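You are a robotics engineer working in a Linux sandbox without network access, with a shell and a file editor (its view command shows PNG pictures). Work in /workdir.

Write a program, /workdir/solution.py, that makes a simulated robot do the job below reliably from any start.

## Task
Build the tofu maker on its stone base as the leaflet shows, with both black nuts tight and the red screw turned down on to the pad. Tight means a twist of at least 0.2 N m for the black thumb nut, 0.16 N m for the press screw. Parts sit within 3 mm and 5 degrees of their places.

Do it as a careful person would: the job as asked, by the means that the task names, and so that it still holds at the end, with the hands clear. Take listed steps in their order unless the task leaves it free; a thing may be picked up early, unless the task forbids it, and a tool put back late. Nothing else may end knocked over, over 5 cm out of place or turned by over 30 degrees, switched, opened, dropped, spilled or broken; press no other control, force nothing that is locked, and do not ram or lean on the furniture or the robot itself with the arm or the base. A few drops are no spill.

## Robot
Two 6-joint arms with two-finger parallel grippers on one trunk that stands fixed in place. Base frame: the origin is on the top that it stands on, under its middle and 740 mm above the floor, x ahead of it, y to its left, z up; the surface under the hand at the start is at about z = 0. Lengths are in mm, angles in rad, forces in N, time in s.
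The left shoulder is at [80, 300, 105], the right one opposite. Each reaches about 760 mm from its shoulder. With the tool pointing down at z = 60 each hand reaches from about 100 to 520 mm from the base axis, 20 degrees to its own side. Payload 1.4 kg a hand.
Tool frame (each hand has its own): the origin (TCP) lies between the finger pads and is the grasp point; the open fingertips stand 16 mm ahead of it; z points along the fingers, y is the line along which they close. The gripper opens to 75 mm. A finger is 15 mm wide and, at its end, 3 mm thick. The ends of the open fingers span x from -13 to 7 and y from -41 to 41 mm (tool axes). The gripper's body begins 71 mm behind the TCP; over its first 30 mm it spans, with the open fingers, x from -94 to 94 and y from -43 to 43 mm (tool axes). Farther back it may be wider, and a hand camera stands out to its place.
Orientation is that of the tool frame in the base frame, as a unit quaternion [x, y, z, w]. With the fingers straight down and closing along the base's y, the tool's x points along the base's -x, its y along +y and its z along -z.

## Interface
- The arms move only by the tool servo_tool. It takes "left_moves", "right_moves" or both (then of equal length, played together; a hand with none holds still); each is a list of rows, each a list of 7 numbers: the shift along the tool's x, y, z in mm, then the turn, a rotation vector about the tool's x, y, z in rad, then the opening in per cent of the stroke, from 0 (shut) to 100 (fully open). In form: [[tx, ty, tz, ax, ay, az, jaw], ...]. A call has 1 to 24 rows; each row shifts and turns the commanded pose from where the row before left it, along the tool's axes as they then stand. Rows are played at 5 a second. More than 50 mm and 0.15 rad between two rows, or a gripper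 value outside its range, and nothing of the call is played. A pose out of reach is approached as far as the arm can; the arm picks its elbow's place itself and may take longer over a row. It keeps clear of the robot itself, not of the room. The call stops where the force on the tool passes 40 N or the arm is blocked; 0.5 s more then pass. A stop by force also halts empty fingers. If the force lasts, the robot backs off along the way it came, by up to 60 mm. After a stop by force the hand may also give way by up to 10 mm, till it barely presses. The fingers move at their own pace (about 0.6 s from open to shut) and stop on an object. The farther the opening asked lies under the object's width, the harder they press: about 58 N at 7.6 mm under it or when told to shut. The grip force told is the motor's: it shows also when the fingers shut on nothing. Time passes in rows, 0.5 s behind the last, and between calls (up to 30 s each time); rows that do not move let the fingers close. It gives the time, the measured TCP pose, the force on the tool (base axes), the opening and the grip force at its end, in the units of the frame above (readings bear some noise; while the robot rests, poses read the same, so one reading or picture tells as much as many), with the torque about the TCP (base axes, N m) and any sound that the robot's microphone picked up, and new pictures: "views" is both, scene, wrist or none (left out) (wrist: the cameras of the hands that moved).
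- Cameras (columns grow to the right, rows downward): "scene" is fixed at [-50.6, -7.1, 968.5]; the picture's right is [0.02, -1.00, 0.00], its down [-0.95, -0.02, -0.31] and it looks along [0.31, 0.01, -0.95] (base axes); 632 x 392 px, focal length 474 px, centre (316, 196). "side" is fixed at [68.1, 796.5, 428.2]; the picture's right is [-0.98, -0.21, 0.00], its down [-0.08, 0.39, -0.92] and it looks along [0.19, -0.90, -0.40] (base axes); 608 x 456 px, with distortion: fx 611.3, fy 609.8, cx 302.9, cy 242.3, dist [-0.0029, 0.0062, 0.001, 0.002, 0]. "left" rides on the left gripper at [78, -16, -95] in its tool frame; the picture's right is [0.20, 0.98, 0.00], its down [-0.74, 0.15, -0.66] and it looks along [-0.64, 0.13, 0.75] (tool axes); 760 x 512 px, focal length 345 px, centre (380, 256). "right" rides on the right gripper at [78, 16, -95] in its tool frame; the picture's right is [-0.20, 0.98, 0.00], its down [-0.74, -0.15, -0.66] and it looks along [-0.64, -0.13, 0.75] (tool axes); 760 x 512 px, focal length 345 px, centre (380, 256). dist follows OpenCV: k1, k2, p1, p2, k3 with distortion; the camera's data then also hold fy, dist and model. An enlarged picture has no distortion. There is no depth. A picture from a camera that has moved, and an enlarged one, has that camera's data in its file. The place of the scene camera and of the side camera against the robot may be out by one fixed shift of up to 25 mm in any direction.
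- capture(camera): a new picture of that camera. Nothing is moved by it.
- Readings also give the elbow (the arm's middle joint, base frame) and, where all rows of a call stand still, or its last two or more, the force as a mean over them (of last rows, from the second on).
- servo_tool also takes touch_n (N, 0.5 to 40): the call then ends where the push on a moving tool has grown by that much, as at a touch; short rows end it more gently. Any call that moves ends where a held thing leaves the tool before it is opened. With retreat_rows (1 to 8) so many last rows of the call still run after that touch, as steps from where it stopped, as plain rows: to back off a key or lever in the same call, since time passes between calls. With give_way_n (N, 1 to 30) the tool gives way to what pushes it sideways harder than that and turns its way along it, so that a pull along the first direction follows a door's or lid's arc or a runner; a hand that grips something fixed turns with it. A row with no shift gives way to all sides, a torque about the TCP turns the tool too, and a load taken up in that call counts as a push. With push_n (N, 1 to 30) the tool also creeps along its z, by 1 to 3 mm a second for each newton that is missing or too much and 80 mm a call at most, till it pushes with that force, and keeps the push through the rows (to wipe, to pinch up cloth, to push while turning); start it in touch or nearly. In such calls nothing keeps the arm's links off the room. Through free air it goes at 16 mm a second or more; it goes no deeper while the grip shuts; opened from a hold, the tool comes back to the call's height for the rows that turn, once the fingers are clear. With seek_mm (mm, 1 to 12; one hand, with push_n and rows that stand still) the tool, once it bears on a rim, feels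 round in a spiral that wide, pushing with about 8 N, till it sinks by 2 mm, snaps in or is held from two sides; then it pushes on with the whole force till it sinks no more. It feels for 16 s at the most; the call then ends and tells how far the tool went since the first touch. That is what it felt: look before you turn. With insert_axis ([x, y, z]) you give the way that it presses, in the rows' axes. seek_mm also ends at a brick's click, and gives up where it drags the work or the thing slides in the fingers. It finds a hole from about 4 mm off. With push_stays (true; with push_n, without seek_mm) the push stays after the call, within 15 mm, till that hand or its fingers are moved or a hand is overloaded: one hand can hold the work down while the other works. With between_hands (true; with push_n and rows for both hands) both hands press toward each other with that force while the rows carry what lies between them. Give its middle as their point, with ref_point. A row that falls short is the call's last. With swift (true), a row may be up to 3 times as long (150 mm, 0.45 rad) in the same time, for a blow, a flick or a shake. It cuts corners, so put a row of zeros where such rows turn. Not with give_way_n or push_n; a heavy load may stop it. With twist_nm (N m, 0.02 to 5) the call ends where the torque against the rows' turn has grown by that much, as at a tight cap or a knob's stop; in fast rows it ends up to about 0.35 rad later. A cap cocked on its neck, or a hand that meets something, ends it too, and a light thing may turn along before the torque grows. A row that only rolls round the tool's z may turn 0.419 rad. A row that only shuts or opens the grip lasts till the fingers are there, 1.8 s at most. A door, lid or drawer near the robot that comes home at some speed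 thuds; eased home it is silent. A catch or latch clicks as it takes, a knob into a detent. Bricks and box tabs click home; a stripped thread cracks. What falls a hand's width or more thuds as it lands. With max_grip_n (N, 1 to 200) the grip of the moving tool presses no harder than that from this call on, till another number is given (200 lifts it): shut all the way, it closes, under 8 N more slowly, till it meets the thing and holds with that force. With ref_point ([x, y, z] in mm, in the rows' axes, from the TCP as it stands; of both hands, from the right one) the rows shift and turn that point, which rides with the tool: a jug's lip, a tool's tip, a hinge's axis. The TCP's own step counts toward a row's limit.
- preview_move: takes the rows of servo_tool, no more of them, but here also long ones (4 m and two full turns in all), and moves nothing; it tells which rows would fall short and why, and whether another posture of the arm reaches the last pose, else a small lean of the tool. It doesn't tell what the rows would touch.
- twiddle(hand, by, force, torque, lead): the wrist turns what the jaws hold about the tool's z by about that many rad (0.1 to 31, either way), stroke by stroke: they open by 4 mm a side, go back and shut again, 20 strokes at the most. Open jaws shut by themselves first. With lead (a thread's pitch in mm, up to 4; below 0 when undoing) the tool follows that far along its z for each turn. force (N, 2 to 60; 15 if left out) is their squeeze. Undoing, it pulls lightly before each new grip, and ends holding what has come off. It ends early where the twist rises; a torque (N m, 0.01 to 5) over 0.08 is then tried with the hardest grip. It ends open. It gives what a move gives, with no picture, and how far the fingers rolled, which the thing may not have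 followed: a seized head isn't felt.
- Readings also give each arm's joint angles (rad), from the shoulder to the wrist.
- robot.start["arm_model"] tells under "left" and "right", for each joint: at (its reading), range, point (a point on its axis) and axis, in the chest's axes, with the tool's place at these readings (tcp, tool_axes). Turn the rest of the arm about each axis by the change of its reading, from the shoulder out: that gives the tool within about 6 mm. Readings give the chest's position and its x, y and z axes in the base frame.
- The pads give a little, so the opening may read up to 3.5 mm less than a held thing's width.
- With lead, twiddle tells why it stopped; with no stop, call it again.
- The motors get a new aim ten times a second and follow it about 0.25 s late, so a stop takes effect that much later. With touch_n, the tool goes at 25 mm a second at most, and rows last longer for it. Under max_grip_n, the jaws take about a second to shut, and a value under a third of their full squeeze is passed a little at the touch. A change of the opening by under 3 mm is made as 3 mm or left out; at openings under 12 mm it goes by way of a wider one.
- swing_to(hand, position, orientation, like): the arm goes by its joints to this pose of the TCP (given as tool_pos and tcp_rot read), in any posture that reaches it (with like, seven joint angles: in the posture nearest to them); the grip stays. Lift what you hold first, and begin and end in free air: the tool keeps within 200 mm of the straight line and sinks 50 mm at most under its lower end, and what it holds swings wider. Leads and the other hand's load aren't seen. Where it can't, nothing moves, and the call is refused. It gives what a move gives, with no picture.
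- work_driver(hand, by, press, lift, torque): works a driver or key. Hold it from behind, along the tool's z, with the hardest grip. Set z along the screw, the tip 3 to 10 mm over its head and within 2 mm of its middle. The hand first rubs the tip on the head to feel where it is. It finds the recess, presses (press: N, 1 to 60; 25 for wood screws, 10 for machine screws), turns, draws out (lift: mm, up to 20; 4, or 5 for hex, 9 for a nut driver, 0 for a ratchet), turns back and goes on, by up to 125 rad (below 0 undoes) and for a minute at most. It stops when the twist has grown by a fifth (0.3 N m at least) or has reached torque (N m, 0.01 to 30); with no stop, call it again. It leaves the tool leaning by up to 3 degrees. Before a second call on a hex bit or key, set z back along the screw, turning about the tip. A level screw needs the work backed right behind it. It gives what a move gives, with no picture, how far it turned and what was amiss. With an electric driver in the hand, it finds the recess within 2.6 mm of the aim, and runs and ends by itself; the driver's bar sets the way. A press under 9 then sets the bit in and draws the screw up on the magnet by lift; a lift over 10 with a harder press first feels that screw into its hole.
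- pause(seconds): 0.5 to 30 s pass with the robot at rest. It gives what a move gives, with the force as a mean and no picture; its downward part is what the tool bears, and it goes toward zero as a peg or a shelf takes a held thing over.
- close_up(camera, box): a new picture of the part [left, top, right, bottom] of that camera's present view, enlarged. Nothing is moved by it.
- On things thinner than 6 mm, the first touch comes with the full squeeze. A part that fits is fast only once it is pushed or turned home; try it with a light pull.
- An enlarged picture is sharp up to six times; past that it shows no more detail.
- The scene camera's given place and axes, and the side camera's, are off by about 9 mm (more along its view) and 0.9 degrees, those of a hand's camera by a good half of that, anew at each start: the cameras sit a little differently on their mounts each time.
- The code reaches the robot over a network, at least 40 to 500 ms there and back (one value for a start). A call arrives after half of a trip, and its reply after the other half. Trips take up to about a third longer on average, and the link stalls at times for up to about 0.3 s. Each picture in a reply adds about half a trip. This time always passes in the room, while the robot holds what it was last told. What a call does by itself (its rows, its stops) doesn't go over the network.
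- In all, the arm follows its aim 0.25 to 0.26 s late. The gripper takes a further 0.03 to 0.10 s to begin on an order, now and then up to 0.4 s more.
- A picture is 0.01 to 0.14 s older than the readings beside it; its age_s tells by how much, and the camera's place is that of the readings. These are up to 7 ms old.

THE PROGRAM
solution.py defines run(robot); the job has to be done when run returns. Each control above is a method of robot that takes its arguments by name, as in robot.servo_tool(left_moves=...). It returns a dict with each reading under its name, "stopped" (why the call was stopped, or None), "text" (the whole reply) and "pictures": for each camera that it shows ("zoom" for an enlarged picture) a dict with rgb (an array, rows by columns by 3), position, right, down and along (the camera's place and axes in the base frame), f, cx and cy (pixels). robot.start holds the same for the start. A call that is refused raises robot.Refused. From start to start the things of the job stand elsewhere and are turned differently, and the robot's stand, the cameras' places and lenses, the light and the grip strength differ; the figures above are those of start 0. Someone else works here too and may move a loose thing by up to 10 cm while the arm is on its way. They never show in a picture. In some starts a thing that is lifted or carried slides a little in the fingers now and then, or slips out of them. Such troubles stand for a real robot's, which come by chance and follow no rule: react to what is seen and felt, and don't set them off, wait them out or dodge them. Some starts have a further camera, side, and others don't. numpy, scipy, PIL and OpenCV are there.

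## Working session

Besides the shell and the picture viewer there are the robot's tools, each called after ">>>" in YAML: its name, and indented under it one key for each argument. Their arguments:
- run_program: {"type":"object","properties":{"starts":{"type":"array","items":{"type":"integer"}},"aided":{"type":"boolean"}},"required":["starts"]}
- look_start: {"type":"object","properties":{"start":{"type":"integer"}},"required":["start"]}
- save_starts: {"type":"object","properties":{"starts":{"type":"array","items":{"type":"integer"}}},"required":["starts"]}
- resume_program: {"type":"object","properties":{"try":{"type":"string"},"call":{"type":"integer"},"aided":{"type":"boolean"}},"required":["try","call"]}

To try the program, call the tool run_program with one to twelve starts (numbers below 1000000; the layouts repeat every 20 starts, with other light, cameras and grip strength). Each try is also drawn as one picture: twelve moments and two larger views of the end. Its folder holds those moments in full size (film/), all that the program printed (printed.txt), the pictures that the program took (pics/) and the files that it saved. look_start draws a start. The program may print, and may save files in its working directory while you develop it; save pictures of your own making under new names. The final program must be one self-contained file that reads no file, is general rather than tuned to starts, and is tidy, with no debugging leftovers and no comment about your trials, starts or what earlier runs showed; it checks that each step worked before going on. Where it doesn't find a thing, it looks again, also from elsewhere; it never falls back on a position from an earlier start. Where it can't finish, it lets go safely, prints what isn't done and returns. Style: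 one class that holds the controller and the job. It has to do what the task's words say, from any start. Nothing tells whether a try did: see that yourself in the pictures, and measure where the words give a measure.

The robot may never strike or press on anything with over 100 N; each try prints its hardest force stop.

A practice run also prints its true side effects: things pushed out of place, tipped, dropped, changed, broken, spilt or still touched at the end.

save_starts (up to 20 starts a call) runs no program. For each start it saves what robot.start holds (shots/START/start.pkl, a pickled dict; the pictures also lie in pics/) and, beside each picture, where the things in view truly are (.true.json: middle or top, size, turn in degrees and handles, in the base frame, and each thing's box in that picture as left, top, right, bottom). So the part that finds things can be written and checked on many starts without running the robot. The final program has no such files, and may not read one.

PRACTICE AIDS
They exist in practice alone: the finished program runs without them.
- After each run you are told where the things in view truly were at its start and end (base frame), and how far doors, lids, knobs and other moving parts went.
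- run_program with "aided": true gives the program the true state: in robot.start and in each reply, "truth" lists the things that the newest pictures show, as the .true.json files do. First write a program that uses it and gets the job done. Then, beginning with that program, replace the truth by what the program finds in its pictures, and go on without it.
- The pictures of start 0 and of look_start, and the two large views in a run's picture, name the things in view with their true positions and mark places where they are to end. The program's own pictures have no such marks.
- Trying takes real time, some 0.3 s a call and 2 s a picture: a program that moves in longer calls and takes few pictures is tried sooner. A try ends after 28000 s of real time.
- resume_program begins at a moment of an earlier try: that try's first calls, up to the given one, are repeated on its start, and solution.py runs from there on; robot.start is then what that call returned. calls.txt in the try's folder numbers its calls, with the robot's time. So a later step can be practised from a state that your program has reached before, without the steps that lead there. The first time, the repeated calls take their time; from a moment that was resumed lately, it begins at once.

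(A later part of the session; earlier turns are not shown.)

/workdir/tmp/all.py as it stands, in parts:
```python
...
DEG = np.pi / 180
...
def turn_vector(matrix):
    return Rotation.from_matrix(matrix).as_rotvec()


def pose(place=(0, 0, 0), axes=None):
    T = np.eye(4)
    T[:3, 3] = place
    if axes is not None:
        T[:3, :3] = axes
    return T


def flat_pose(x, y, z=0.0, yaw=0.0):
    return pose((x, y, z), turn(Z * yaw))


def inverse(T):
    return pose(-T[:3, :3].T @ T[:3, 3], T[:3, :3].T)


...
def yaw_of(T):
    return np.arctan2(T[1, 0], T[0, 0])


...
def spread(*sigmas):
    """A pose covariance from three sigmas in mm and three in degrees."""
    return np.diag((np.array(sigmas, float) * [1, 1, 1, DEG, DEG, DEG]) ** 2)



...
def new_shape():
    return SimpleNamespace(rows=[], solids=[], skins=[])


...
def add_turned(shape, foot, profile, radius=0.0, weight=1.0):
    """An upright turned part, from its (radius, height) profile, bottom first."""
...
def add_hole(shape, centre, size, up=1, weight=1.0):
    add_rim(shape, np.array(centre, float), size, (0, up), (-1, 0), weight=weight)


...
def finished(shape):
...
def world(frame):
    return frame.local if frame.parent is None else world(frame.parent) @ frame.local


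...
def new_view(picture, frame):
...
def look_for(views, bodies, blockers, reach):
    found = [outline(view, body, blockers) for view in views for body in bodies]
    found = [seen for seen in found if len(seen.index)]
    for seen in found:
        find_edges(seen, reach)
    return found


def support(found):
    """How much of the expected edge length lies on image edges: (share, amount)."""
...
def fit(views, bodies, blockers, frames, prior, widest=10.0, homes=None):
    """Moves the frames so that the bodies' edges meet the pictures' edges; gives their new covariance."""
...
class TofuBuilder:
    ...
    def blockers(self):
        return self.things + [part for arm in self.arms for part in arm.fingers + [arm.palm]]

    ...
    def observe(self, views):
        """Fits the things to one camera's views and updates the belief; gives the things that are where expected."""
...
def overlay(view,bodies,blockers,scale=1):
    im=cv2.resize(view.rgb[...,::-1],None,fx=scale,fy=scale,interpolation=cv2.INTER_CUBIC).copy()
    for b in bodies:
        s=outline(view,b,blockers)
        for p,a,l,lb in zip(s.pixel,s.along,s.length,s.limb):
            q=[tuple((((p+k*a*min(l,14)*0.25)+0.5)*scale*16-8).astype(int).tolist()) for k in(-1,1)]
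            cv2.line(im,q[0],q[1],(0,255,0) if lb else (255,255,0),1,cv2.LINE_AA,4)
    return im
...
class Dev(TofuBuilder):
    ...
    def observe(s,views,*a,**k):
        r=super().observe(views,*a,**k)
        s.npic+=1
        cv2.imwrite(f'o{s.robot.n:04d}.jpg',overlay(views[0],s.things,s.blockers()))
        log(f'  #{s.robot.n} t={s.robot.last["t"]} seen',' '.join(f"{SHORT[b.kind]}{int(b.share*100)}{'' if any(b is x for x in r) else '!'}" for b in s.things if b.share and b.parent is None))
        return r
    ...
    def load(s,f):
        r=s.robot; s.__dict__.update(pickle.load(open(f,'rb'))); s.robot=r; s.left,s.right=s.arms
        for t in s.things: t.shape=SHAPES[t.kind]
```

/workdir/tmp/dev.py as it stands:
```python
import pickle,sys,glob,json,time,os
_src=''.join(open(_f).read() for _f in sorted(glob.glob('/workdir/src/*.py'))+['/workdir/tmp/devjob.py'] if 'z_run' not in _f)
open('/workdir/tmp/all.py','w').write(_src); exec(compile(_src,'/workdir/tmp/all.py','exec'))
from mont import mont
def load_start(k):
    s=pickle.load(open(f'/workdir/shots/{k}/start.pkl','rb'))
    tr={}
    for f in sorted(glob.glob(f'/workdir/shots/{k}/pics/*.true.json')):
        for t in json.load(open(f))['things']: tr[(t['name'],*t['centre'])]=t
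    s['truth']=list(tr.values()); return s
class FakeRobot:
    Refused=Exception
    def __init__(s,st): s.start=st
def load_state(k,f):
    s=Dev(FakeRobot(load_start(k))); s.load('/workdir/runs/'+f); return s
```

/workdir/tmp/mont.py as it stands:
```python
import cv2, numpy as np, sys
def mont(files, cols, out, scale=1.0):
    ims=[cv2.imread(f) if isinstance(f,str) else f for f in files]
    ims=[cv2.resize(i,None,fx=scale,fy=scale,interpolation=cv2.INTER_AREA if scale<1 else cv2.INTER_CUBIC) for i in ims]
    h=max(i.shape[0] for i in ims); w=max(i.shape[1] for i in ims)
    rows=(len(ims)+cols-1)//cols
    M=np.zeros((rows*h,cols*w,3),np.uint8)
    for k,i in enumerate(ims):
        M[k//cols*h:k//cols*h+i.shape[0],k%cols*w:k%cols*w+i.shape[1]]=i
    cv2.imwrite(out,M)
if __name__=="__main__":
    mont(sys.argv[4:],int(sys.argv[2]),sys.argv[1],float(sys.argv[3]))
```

View /workdir/tmp/m.jpg

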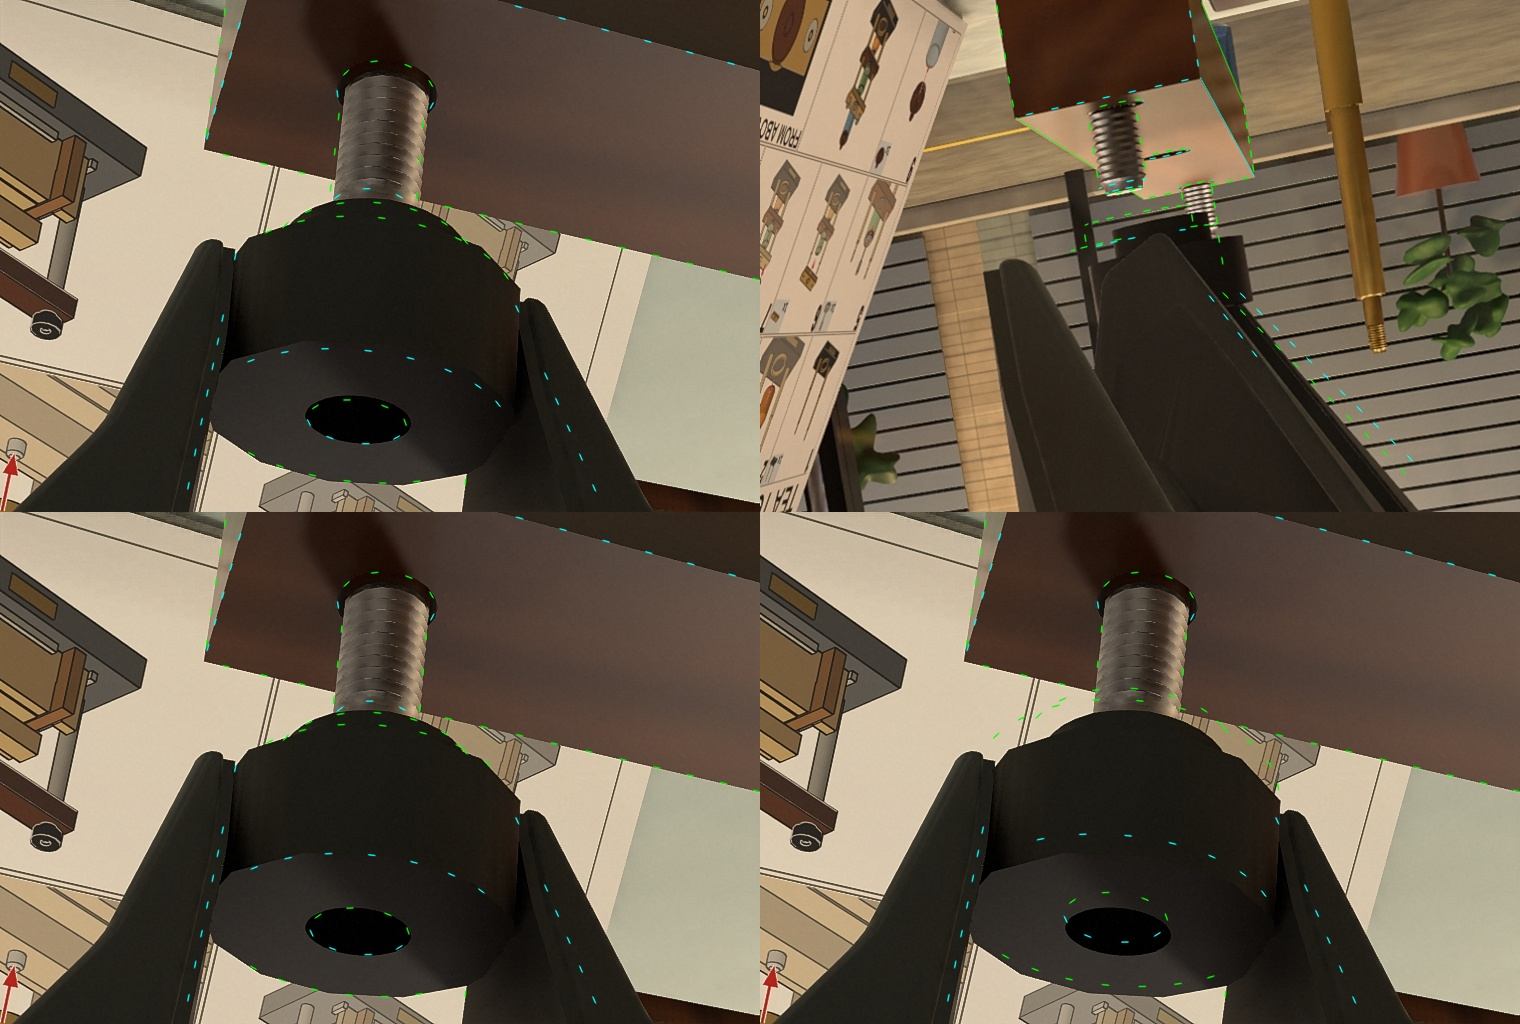

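```bash
cd /workdir/tmp && cat > sw.py <<'E'
from dev import *
s=load_state(1,'020_start1/st.pkl'); L=s.left
ims=pickle.load(open('/workdir/runs/020_start1/ims.pkl','rb'))
nut=L.held; out=[]
v=new_view(ims['left'],L.camera); vr=new_view(ims['right'],s.right.camera)
s.observe([v]); s.observe([vr])
def pic(f):
    j=json.load(open(f+'.json')); j['rgb']=cv2.imread(f+'.png')[...,::-1]; return j
f=sorted(glob.glob('/workdir/runs/020_start1/pics/*left.png')); print(f[-3:])
def mk(rb,hb,rh,r=12.8):
    s = new_shape()
    add_turned(s, (0, 0, 0), [(rb, 0), (rb, hb)], weight=0.5)
    add_turned(s, (0, 0, 0), [(r, hb), (r, 16)])
    add_hole(s, (0, 0, 16), rh)
    return finished(s)
home=nut.local
for rb,hb,rh,r in[(9,4,4.2,12.8),(8,4,4.2,12.8),(8,4,4.25,12.75),(8,3.5,4.25,12.75),(8,5,4.25,12.75),(7.5,4,4.25,12.75)]:
    nut.shape=mk(rb,hb,rh,r); res=[]
    for views in([v],[v,vr]):
        nut.local=inverse(L.tool.local)@pose((325.5,17.4,183),(L.tool.local@home)[:3,:3])
        for _ in range(3): fit(views,[nut],s.blockers(),[nut],spread(5,5,5,3,3,1))
        res+= [world(nut)[:3,3],turn_vector(world(nut)[:3,:3]@flat_pose(0,0,0,-yaw_of(world(nut)))[:3,:3])[:2]/DEG,round(support(look_for(views,[nut],s.blockers(),3))[0],2)]
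    print(rb,hb,rh,*res)
    if (rb,hb,rh)==(8,4,4.25): out=[overlay(x,s.things,s.blockers()) for x in(v,vr)]
cv2.imwrite('m.jpg',np.hstack(out))
E
python3 sw.py
```

```text
['/workdir/runs/020_start1/pics/307_left.png']
9 4 4.2 [329.8  18.5 180.9] [-0.2 -2. ] 0.67 [325.6  17.6 182.8] [ 0.1 -0.8] 0.5
8 4 4.2 [325.1  17.4 183.1] [ 0.  -0.6] 0.62 [325.6  17.6 182.8] [ 0.1 -0.8] 0.56
8 4 4.25 [325.9  17.5 182.7] [-0.1 -0.7] 0.64 [325.6  17.5 182.8] [ 0.1 -0.9] 0.56
8 3.5 4.25 [325.3  17.5 183. ] [ 0.1 -0.6] 0.71 [325.6  17.7 182.8] [ 0.8 -0.7] 0.6
8 5 4.25 [325.3  17.5 183. ] [ 0.2 -0.6] 0.77 [325.7  17.6 182.7] [ 0.6 -0.9] 0.76
7.5 4 4.25 [323.8  17.  183.7] [-0.2 -0.3] 0.62 [325.5  17.5 182.8] [ 0.2 -1. ] 0.48
```

View /workdir/tmp/m.jpg

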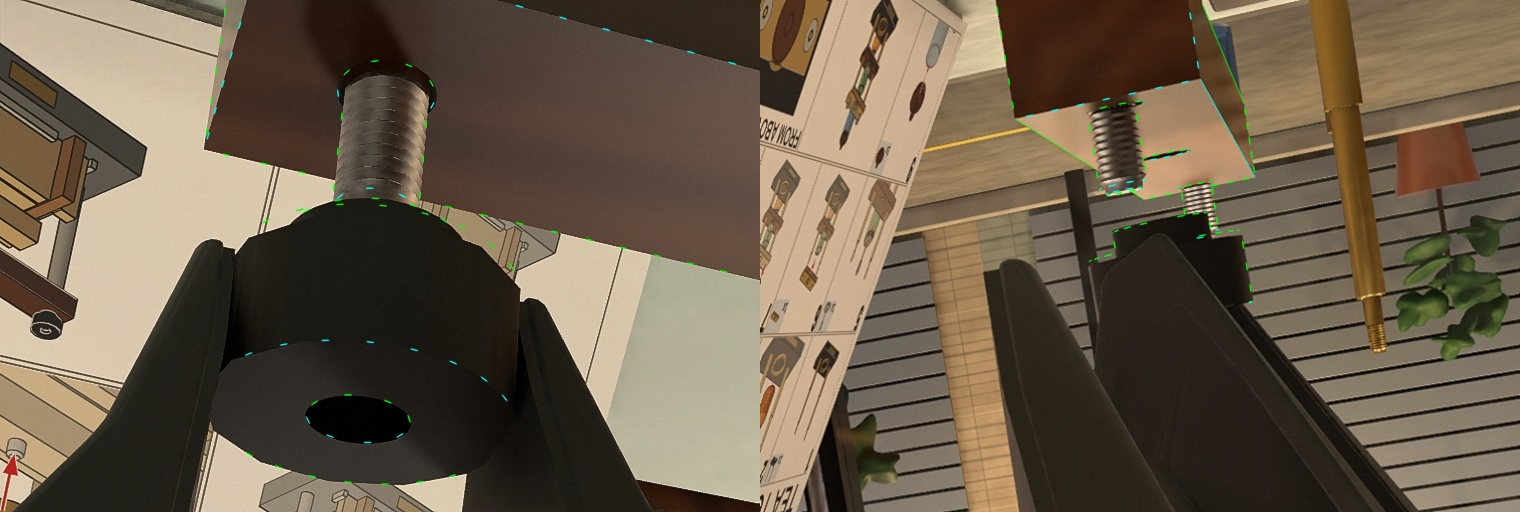

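```bash
cd /workdir && ls && wc -l src/* tmp/devjob.py && cat build.sh
```

```text
__pycache__
build.sh
pics
runs
shots
solution.py
src
start0
tmp
   90 src/a_math.py
  128 src/b_shape.py
  147 src/c_parts.py
  231 src/d_fit.py
  195 src/e_arm.py
  314 src/g_core.py
  244 src/h_handle.py
   68 tmp/devjob.py
 1417 total
#!/bin/bash
# build.sh final | build.sh <dev file>
cd /workdir
if [ "$1" = final ]; then cat src/*.py > solution.py; else cat $(ls src/*.py | grep -v z_run) tmp/devjob.py "$1" > solution.py; fi
python3 -m py_compile solution.py && wc -l solution.py
```

```bash
cd /workdir && cat src/a_math.py src/b_shape.py src/c_parts.py
```

```text
from types import SimpleNamespace

import cv2
import numpy as np
from scipy.linalg import block_diag
from scipy.spatial import ConvexHull
from scipy.spatial.transform import Rotation

X, Y, Z = np.eye(3)
DEG = np.pi / 180


# ---------------------------------------------------------------- rigid motions

def unit(v):
    v = np.asarray(v, float)
    return v / np.maximum(np.linalg.norm(v, axis=-1, keepdims=True), 1e-12)


def dot(a, b):
    return np.einsum("...i,...i->...", a, b)


def cross(a, b):
    a, b = np.asarray(a, float), np.asarray(b, float)
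    return a[..., [1, 2, 0]] * b[..., [2, 0, 1]] - a[..., [2, 0, 1]] * b[..., [1, 2, 0]]


def turn(vector):
    return cv2.Rodrigues(np.asarray(vector, float))[0]


def turn_vector(matrix):
    return Rotation.from_matrix(matrix).as_rotvec()


def pose(place=(0, 0, 0), axes=None):
    T = np.eye(4)
    T[:3, 3] = place
    if axes is not None:
        T[:3, :3] = axes
    return T


def flat_pose(x, y, z=0.0, yaw=0.0):
    return pose((x, y, z), turn(Z * yaw))


def inverse(T):
    return pose(-T[:3, :3].T @ T[:3, 3], T[:3, :3].T)


def apply(T, points):
    return np.asarray(points, float) @ T[:3, :3].T + T[:3, 3]


def nudged(T, step):
    """T after a shift and a turn along its own axes."""
    return T @ pose(step[:3], turn(step[3:]))


def between(A, B):
    """The shift and turn, along A's axes, that lead from A to B."""
    D = inverse(A) @ B
    return np.r_[D[:3, 3], turn_vector(D[:3, :3])]


def shifted(T, shift):
    return pose(T[:3, 3] + shift, T[:3, :3])


def yaw_of(T):
    return np.arctan2(T[1, 0], T[0, 0])


def wrap(angle, period=2 * np.pi):
    return (angle + period / 2) % period - period / 2


def spread(*sigmas):
    """A pose covariance from three sigmas in mm and three in degrees."""
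    return np.diag((np.array(sigmas, float) * [1, 1, 1, DEG, DEG, DEG]) ** 2)



def carried(cov, T):
    """A pose covariance along a frame's axes, given along the axes of a frame that rides on it at T."""
    R = T[:3, :3].T
    M = np.block([[R, R @ cross(T[:3, 3], np.eye(3))], [np.zeros((3, 3)), R]])
    return M @ cov @ M.T

# ---------------------------------------------------------------- shapes
# A shape is a list of short edge pieces, which are matched with the pictures,
# and a list of convex solids, which hide what lies behind them.

CONVEX, CONCAVE, TUBE = range(3)
PIECE_MM = 4.0


def new_shape():
    return SimpleNamespace(rows=[], solids=[], skins=[])


def add_pieces(shape, points, tangents, face_a, face_b, length, radius, kind, weight):
    n = len(points)
    vectors = [np.broadcast_to(v, (n, 3)) for v in (points, tangents, face_a, face_b)]
    shape.rows.append(np.hstack(vectors + [np.tile([length, radius, kind, weight], (n, 1))]))


def add_line(shape, start, end, face_a, face_b, radius=0.0, kind=CONVEX, weight=1.0):
    start, end = np.array(start, float), np.array(end, float)
    along = unit(end - start)
    length = np.linalg.norm(end - start) - 2 * (0.5 if kind == TUBE else radius + 0.3)
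    n = max(1, round(length / PIECE_MM))
    offsets = ((np.arange(n) + 0.5) / n - 0.5) * length
    add_pieces(shape, (start + end) / 2 + offsets[:, None] * along, along, unit(face_a), unit(face_b),
               length / n, radius, kind, weight)


def add_rim(shape, centre, size, face_a, face_b, radius=0.0, kind=CONVEX, weight=1.0):
    """A level circle; its two faces are given as (outward, upward)."""
    n = int(np.clip(round(size * 2), 8, 24))
    angles = (np.arange(n) + 0.5) * 2 * np.pi / n
    out = np.c_[np.cos(angles), np.sin(angles), np.zeros(n)]
    a, b = (unit(out * face[0] + Z * face[1]) for face in (face_a, face_b))
    add_pieces(shape, centre + out * size, cross(Z, out), a, b, 2 * np.pi * size / n, radius, kind, weight)


def add_solid(shape, corners):
    """A convex solid: its planes, and points all along its edges."""
    corners = np.array(corners, float)
    hull = ConvexHull(corners)
    planes = hull.equations.round(6)
    skin = [corners[hull.vertices]]
    for face, neighbours in enumerate(hull.neighbors):
        for k, other in enumerate(neighbours):
            if face < other and planes[face, :3] @ planes[other, :3] < 0.9999:
                a, b = corners[np.delete(hull.simplices[face], k)]
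                skin.append(np.linspace(a, b, int(np.linalg.norm(b - a) / 7) + 2)[1:-1])
    shape.solids.append(np.unique(planes, axis=0))
    shape.skins.append(np.vstack(skin))


def box_corners(low, high):
    return np.array([(x, y, z) for x in (low[0], high[0]) for y in (low[1], high[1]) for z in (low[2], high[2])], float)


def add_prism(shape, outline, axes, span, radius=0.0, weight=1.0):
    """The edges of a counter-clockwise outline, drawn out along the third axis."""
    u, v, w = axes
    corners = [u * a + v * b for a, b in outline]
    sides = [unit(corners[(i + 1) % len(corners)] - c) for i, c in enumerate(corners)]
    normals = [u * (side @ v) - v * (side @ u) for side in sides]
    for i, corner in enumerate(corners):
        following = corners[(i + 1) % len(corners)]
        for level, face in zip(span, (-w, w)):
            add_line(shape, corner + w * level, following + w * level, normals[i], face, radius, weight=weight)
        convex = sides[i] @ normals[i - 1] < 0
        add_line(shape, corner + w * span[0], corner + w * span[1], normals[i - 1], normals[i],
                 radius if convex else 0.0, CONVEX if convex else CONCAVE, weight)


def add_box(shape, centre, size, radius=0.0, weight=1.0):
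    """A box that stands on the given centre of its underside."""
    low = np.array(centre, float) - [size[0] / 2, size[1] / 2, 0]
    high = low + size
    outline = [(low[0], low[1]), (high[0], low[1]), (high[0], high[1]), (low[0], high[1])]
    add_prism(shape, outline, (X, Y, Z), (low[2], high[2]), radius, weight)
    add_solid(shape, box_corners(low, high))


def add_turned(shape, foot, profile, radius=0.0, weight=1.0):
    """An upright turned part, from its (radius, height) profile, bottom first."""
    foot = np.array(foot, float)
    faces = [(0, -1)] + [unit([b[1] - a[1], a[0] - b[0]]) for a, b in zip(profile, profile[1:])] + [(0, 1)]
    for i, (size, height) in enumerate(profile):
        add_rim(shape, foot + Z * height, size, faces[i], faces[i + 1], radius, weight=weight)
    for (size, low), (next_size, high) in zip(profile, profile[1:]):
        if size == next_size:
            for side in (X, -X):
                add_line(shape, foot + Z * low, foot + Z * high, side, side, size, TUBE, weight)
    angles = np.arange(12) * np.pi / 6
    add_solid(shape, [foot + (size * np.cos(a), size * np.sin(a), height) for size, height in profile for a in angles])


def add_hole(shape, centre, size, up=1, weight=1.0):
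    add_rim(shape, np.array(centre, float), size, (0, up), (-1, 0), weight=weight)


def ball_round(points):
    centre = (points.min(0) + points.max(0)) / 2
    return centre, np.linalg.norm(points - centre, axis=1).max()


def finished(shape):
    rows = np.vstack(shape.rows) if shape.rows else np.zeros((0, 16))
    skin = np.vstack(shape.skins)
    return SimpleNamespace(point=rows[:, 0:3], tangent=rows[:, 3:6], face_a=rows[:, 6:9], face_b=rows[:, 9:12],
                           length=rows[:, 12], radius=rows[:, 13], kind=rows[:, 14], weight=rows[:, 15],
                           solids=shape.solids, balls=[ball_round(s) for s in shape.skins],
                           skin=skin, ball=ball_round(skin))


def distance_to(shape, points, limit):
    """How near the points (in the shape's frame) come to its solids, up to the limit."""
    for planes, (centre, size) in zip(shape.solids, shape.balls):
        near = points[dot(points - centre, points - centre) < (size + max(limit, 0)) ** 2]
        if len(near):
            limit = min(limit, (near @ planes[:, :3].T + planes[:, 3]).max(1).min())
    return limit


def distance_between(a, pose_a, b, pose_b, limit):
    """The gap between two shapes, up to the limit; below 0 where they overlap."""
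    T = inverse(pose_a) @ pose_b
    if np.linalg.norm(apply(T, b.ball[0]) - a.ball[0]) > a.ball[1] + b.ball[1] + max(limit, 0):
        return limit
    return distance_to(b, apply(inverse(T), a.skin), distance_to(a, apply(T, b.skin), limit))

# ---------------------------------------------------------------- the kit and the gripper
# Each part's frame lies in the middle of its underside, x along its length.

SLAB_TOP, POST_X, SHOULDER, POST_TOP = 32.0, 108.0, 142.0, 176.0
LONG_WALL_Y, SHORT_WALL_X, WALL_HEIGHT = 37.0, 61.0, 60.0


def base_shape():
    s = new_shape()
    add_box(s, (0, 0, 0), (250, 130, SLAB_TOP), 3.0, 0.7)
    for side in (-1, 1):
        add_turned(s, (side * POST_X, 0, 0), [(7.5, SLAB_TOP), (7.5, SHOULDER)])
        add_turned(s, (side * POST_X, 0, 0), [(4, SHOULDER), (4, POST_TOP - 1), (3, POST_TOP)])
        add_turned(s, (side * 30, 0, SLAB_TOP), [(4, 0), (4, 7.5), (2.5, 9)])
        add_box(s, (0, side * 46.8, SLAB_TOP), (90, 5.5, 8), 1.3, 0.6)
        for end in (-1, 1):
            add_box(s, (end * 89, side * LONG_WALL_Y, SLAB_TOP), (5.5, 20, 8), 1.3, 0.6)
    return finished(s)


def plate_shape():
    s = new_shape()
    add_box(s, (0, 0, 0), (108, 60, 12), 0.6)
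    for side in (-1, 1):
        add_hole(s, (side * 30, 0, 12), 4.8)
        for k in range(-3, 4):
            add_hole(s, (k * 15, side * 18, 12), 1.8)
    return finished(s)


def wall_shape(length, notch_x, notches_up):
    end, inner, outer, top, floor = length / 2, notch_x - 6.5, notch_x + 6.5, WALL_HEIGHT, 29.5
    half = [(end, 0), (end, top), (outer, top), (outer, floor), (inner, floor), (inner, top)]
    ring = half + [(-x, z) for x, z in half[::-1]]
    blocks = [(-end, end, 0, floor), (-inner, inner, floor, top), (outer, end, floor, top), (-end, -outer, floor, top)]
    if not notches_up:
        ring = [(x, top - z) for x, z in ring[::-1]]
        blocks = [(a, b, top - high, top - low) for a, b, low, high in blocks]
    s = new_shape()
    add_prism(s, ring, (X, Z, Y), (-6, 6), 0.6)
    for a, b, low, high in blocks:
        add_solid(s, box_corners((a, -6, low), (b, 6, high)))
    return finished(s)


def board_shape():
    s = new_shape()
    add_box(s, (0, 0, 0), (107, 59, 12), 2.0)
    add_box(s, (0, 0, 12), (148, 22, 20), 2.0)
    add_turned(s, (0, 0, 32), [(4, 0), (4, 6.5), (2.5, 8)])
    return finished(s)


def pad_shape():
    s = new_shape()
    add_turned(s, (0, 0, 0), [(14, 0), (14, 14.5), (12.5, 16)])
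    return finished(s)


def beam_shape():
    s = new_shape()
    add_box(s, (0, 0, 0), (246, 30, 20))
    for x, size in ((-POST_X, 4.6), (0, 5.3), (POST_X, 4.6)):
        add_hole(s, (x, 0, 20), size, weight=2.0)
    return finished(s)


def nut_shape():
    s = new_shape()
    add_turned(s, (0, 0, 0), [(9, 0), (9, 4)], weight=0.5)
    add_turned(s, (0, 0, 0), [(12.8, 4), (12.8, 16)])
    add_hole(s, (0, 0, 16), 4.2)
    return finished(s)


def screw_shape():
    s = new_shape()
    add_turned(s, (0, 0, 0), [(4.7, 0), (4.7, 52)], weight=0.7)
    angles = (np.arange(48) + 0.5) * np.pi / 24
    size, rate = 19.25 + 2.6 * np.cos(6 * angles), -15.6 * np.sin(6 * angles)
    out = np.c_[np.cos(angles), np.sin(angles), np.zeros(48)]
    tangent = unit(out * rate[:, None] + cross(Z, out) * size[:, None])
    for height, face, radius in ((52, -Z, 0.5), (70, Z, 1.0)):
        add_pieces(s, out * size[:, None] + Z * height, tangent, cross(tangent, Z), face, 2.9, radius, CONVEX, 1.0)
    for lobe in range(6):
        axes = turn(Z * lobe * np.pi / 3)
        for side in (X, -X):
            add_line(s, axes @ (17.6, 0, 52), axes @ (17.6, 0, 69), side, side, 4.25, TUBE)
        lump = [(0, -8), (0, 8), (14, -8), (14, 8), (21.5, -1.5), (21.5, 1.5)]
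        add_solid(s, [axes @ (x, y, z) for x, y in lump for z in (52, 70)])
    return finished(s)


def block_shape(size):
    s = new_shape()
    add_box(s, (0, 0, 0), size)
    return finished(s)


def hull_shape(*hulls):
    s = new_shape()
    for corners in hulls:
        add_solid(s, corners)
    return finished(s)


def finger_shape(side):
    """A finger with its pad in the plane y = 0."""
    s = new_shape()
    flip = np.array([1, side, 1])
    tip_in, tip_out, tip_back = (5.7, 0, 14.9), (5.7, 2.8, 14.9), (-6.9, 0, 14.9)
    knee, root_out, root_in, heel = (5.9, 7.5, -12.1), (5.8, 19.8, -41.1), (12.4, 2.8, -41.1), (-46.5, 1.8, -31.1)
    for start, end, faces in ((tip_in, root_in, (X, -Y)), (tip_out, knee, (X, Y)), (knee, root_out, (X, Y)),
                              (tip_in, tip_out, (X, Z)), (tip_in, tip_back, (-Y, Z)), (tip_back, heel, (-Y, Z - X))):
        start, end = flip * start, flip * end
        along = unit(end - start)
        add_line(s, start, end, *(flip * face - along * (flip * face @ along) for face in faces))
    levels = [(16, -7, 7, 0, 3), (-11, -29, 8, 0, 7.5), (-34, -50, 10, 1, 18), (-50, -76, 12, 1, 26), (-71, -94, 14, 1, 33)]
    for pair in zip(levels, levels[1:]):
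        add_solid(s, [flip * (x, y, z) for z, back, front, inner, outer in pair
                      for x in (back, front) for y in (inner, outer)])
    return finished(s)


def palm_shape():
    angles = np.arange(8) * np.pi / 4
    motor = [(-44 + 34 * np.cos(a), 34 * np.sin(a), z) for a in angles for z in (-90, -200)]
    return hull_shape(box_corners((-94, -43, -92), (7, 43, -71)), box_corners((-90, -17, -112), (-70, 17, -90)), motor)


def lens_shape(side):
    """The hand camera on its stalk; side is the sign of its y."""
    axes = np.array([[-0.203 * side, 0.979, 0], [-0.738, -0.153 * side, -0.657], [-0.643, -0.133 * side, 0.754]])
    cube = box_corners((-12, -12, -25), (12, 12, 0)) @ axes + (78, 16 * side, -95)
    stalk = np.vstack([box_corners((-6, -6, -6), (6, 6, 6)) + end for end in ((-15, 0, -135), (80, 17 * side, -112))])
    return hull_shape(cube, stalk)


FINGERS = {side: finger_shape(side) for side in (1, -1)}
PALM = palm_shape()
LENSES = {"left": lens_shape(-1), "right": lens_shape(1)}
SHAPES = {"base": base_shape(), "plate": plate_shape(), "board": board_shape(), "pad": pad_shape(),
          "long wall": wall_shape(170, SHORT_WALL_X, True), "short wall": wall_shape(120, LONG_WALL_Y, False),
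          "beam": beam_shape(), "nut": nut_shape(), "screw": screw_shape(), "stand": block_shape((50, 50, 32)),
          "rack": hull_shape(box_corners((-30, -84, 0), (30, 84, 20)))}
```

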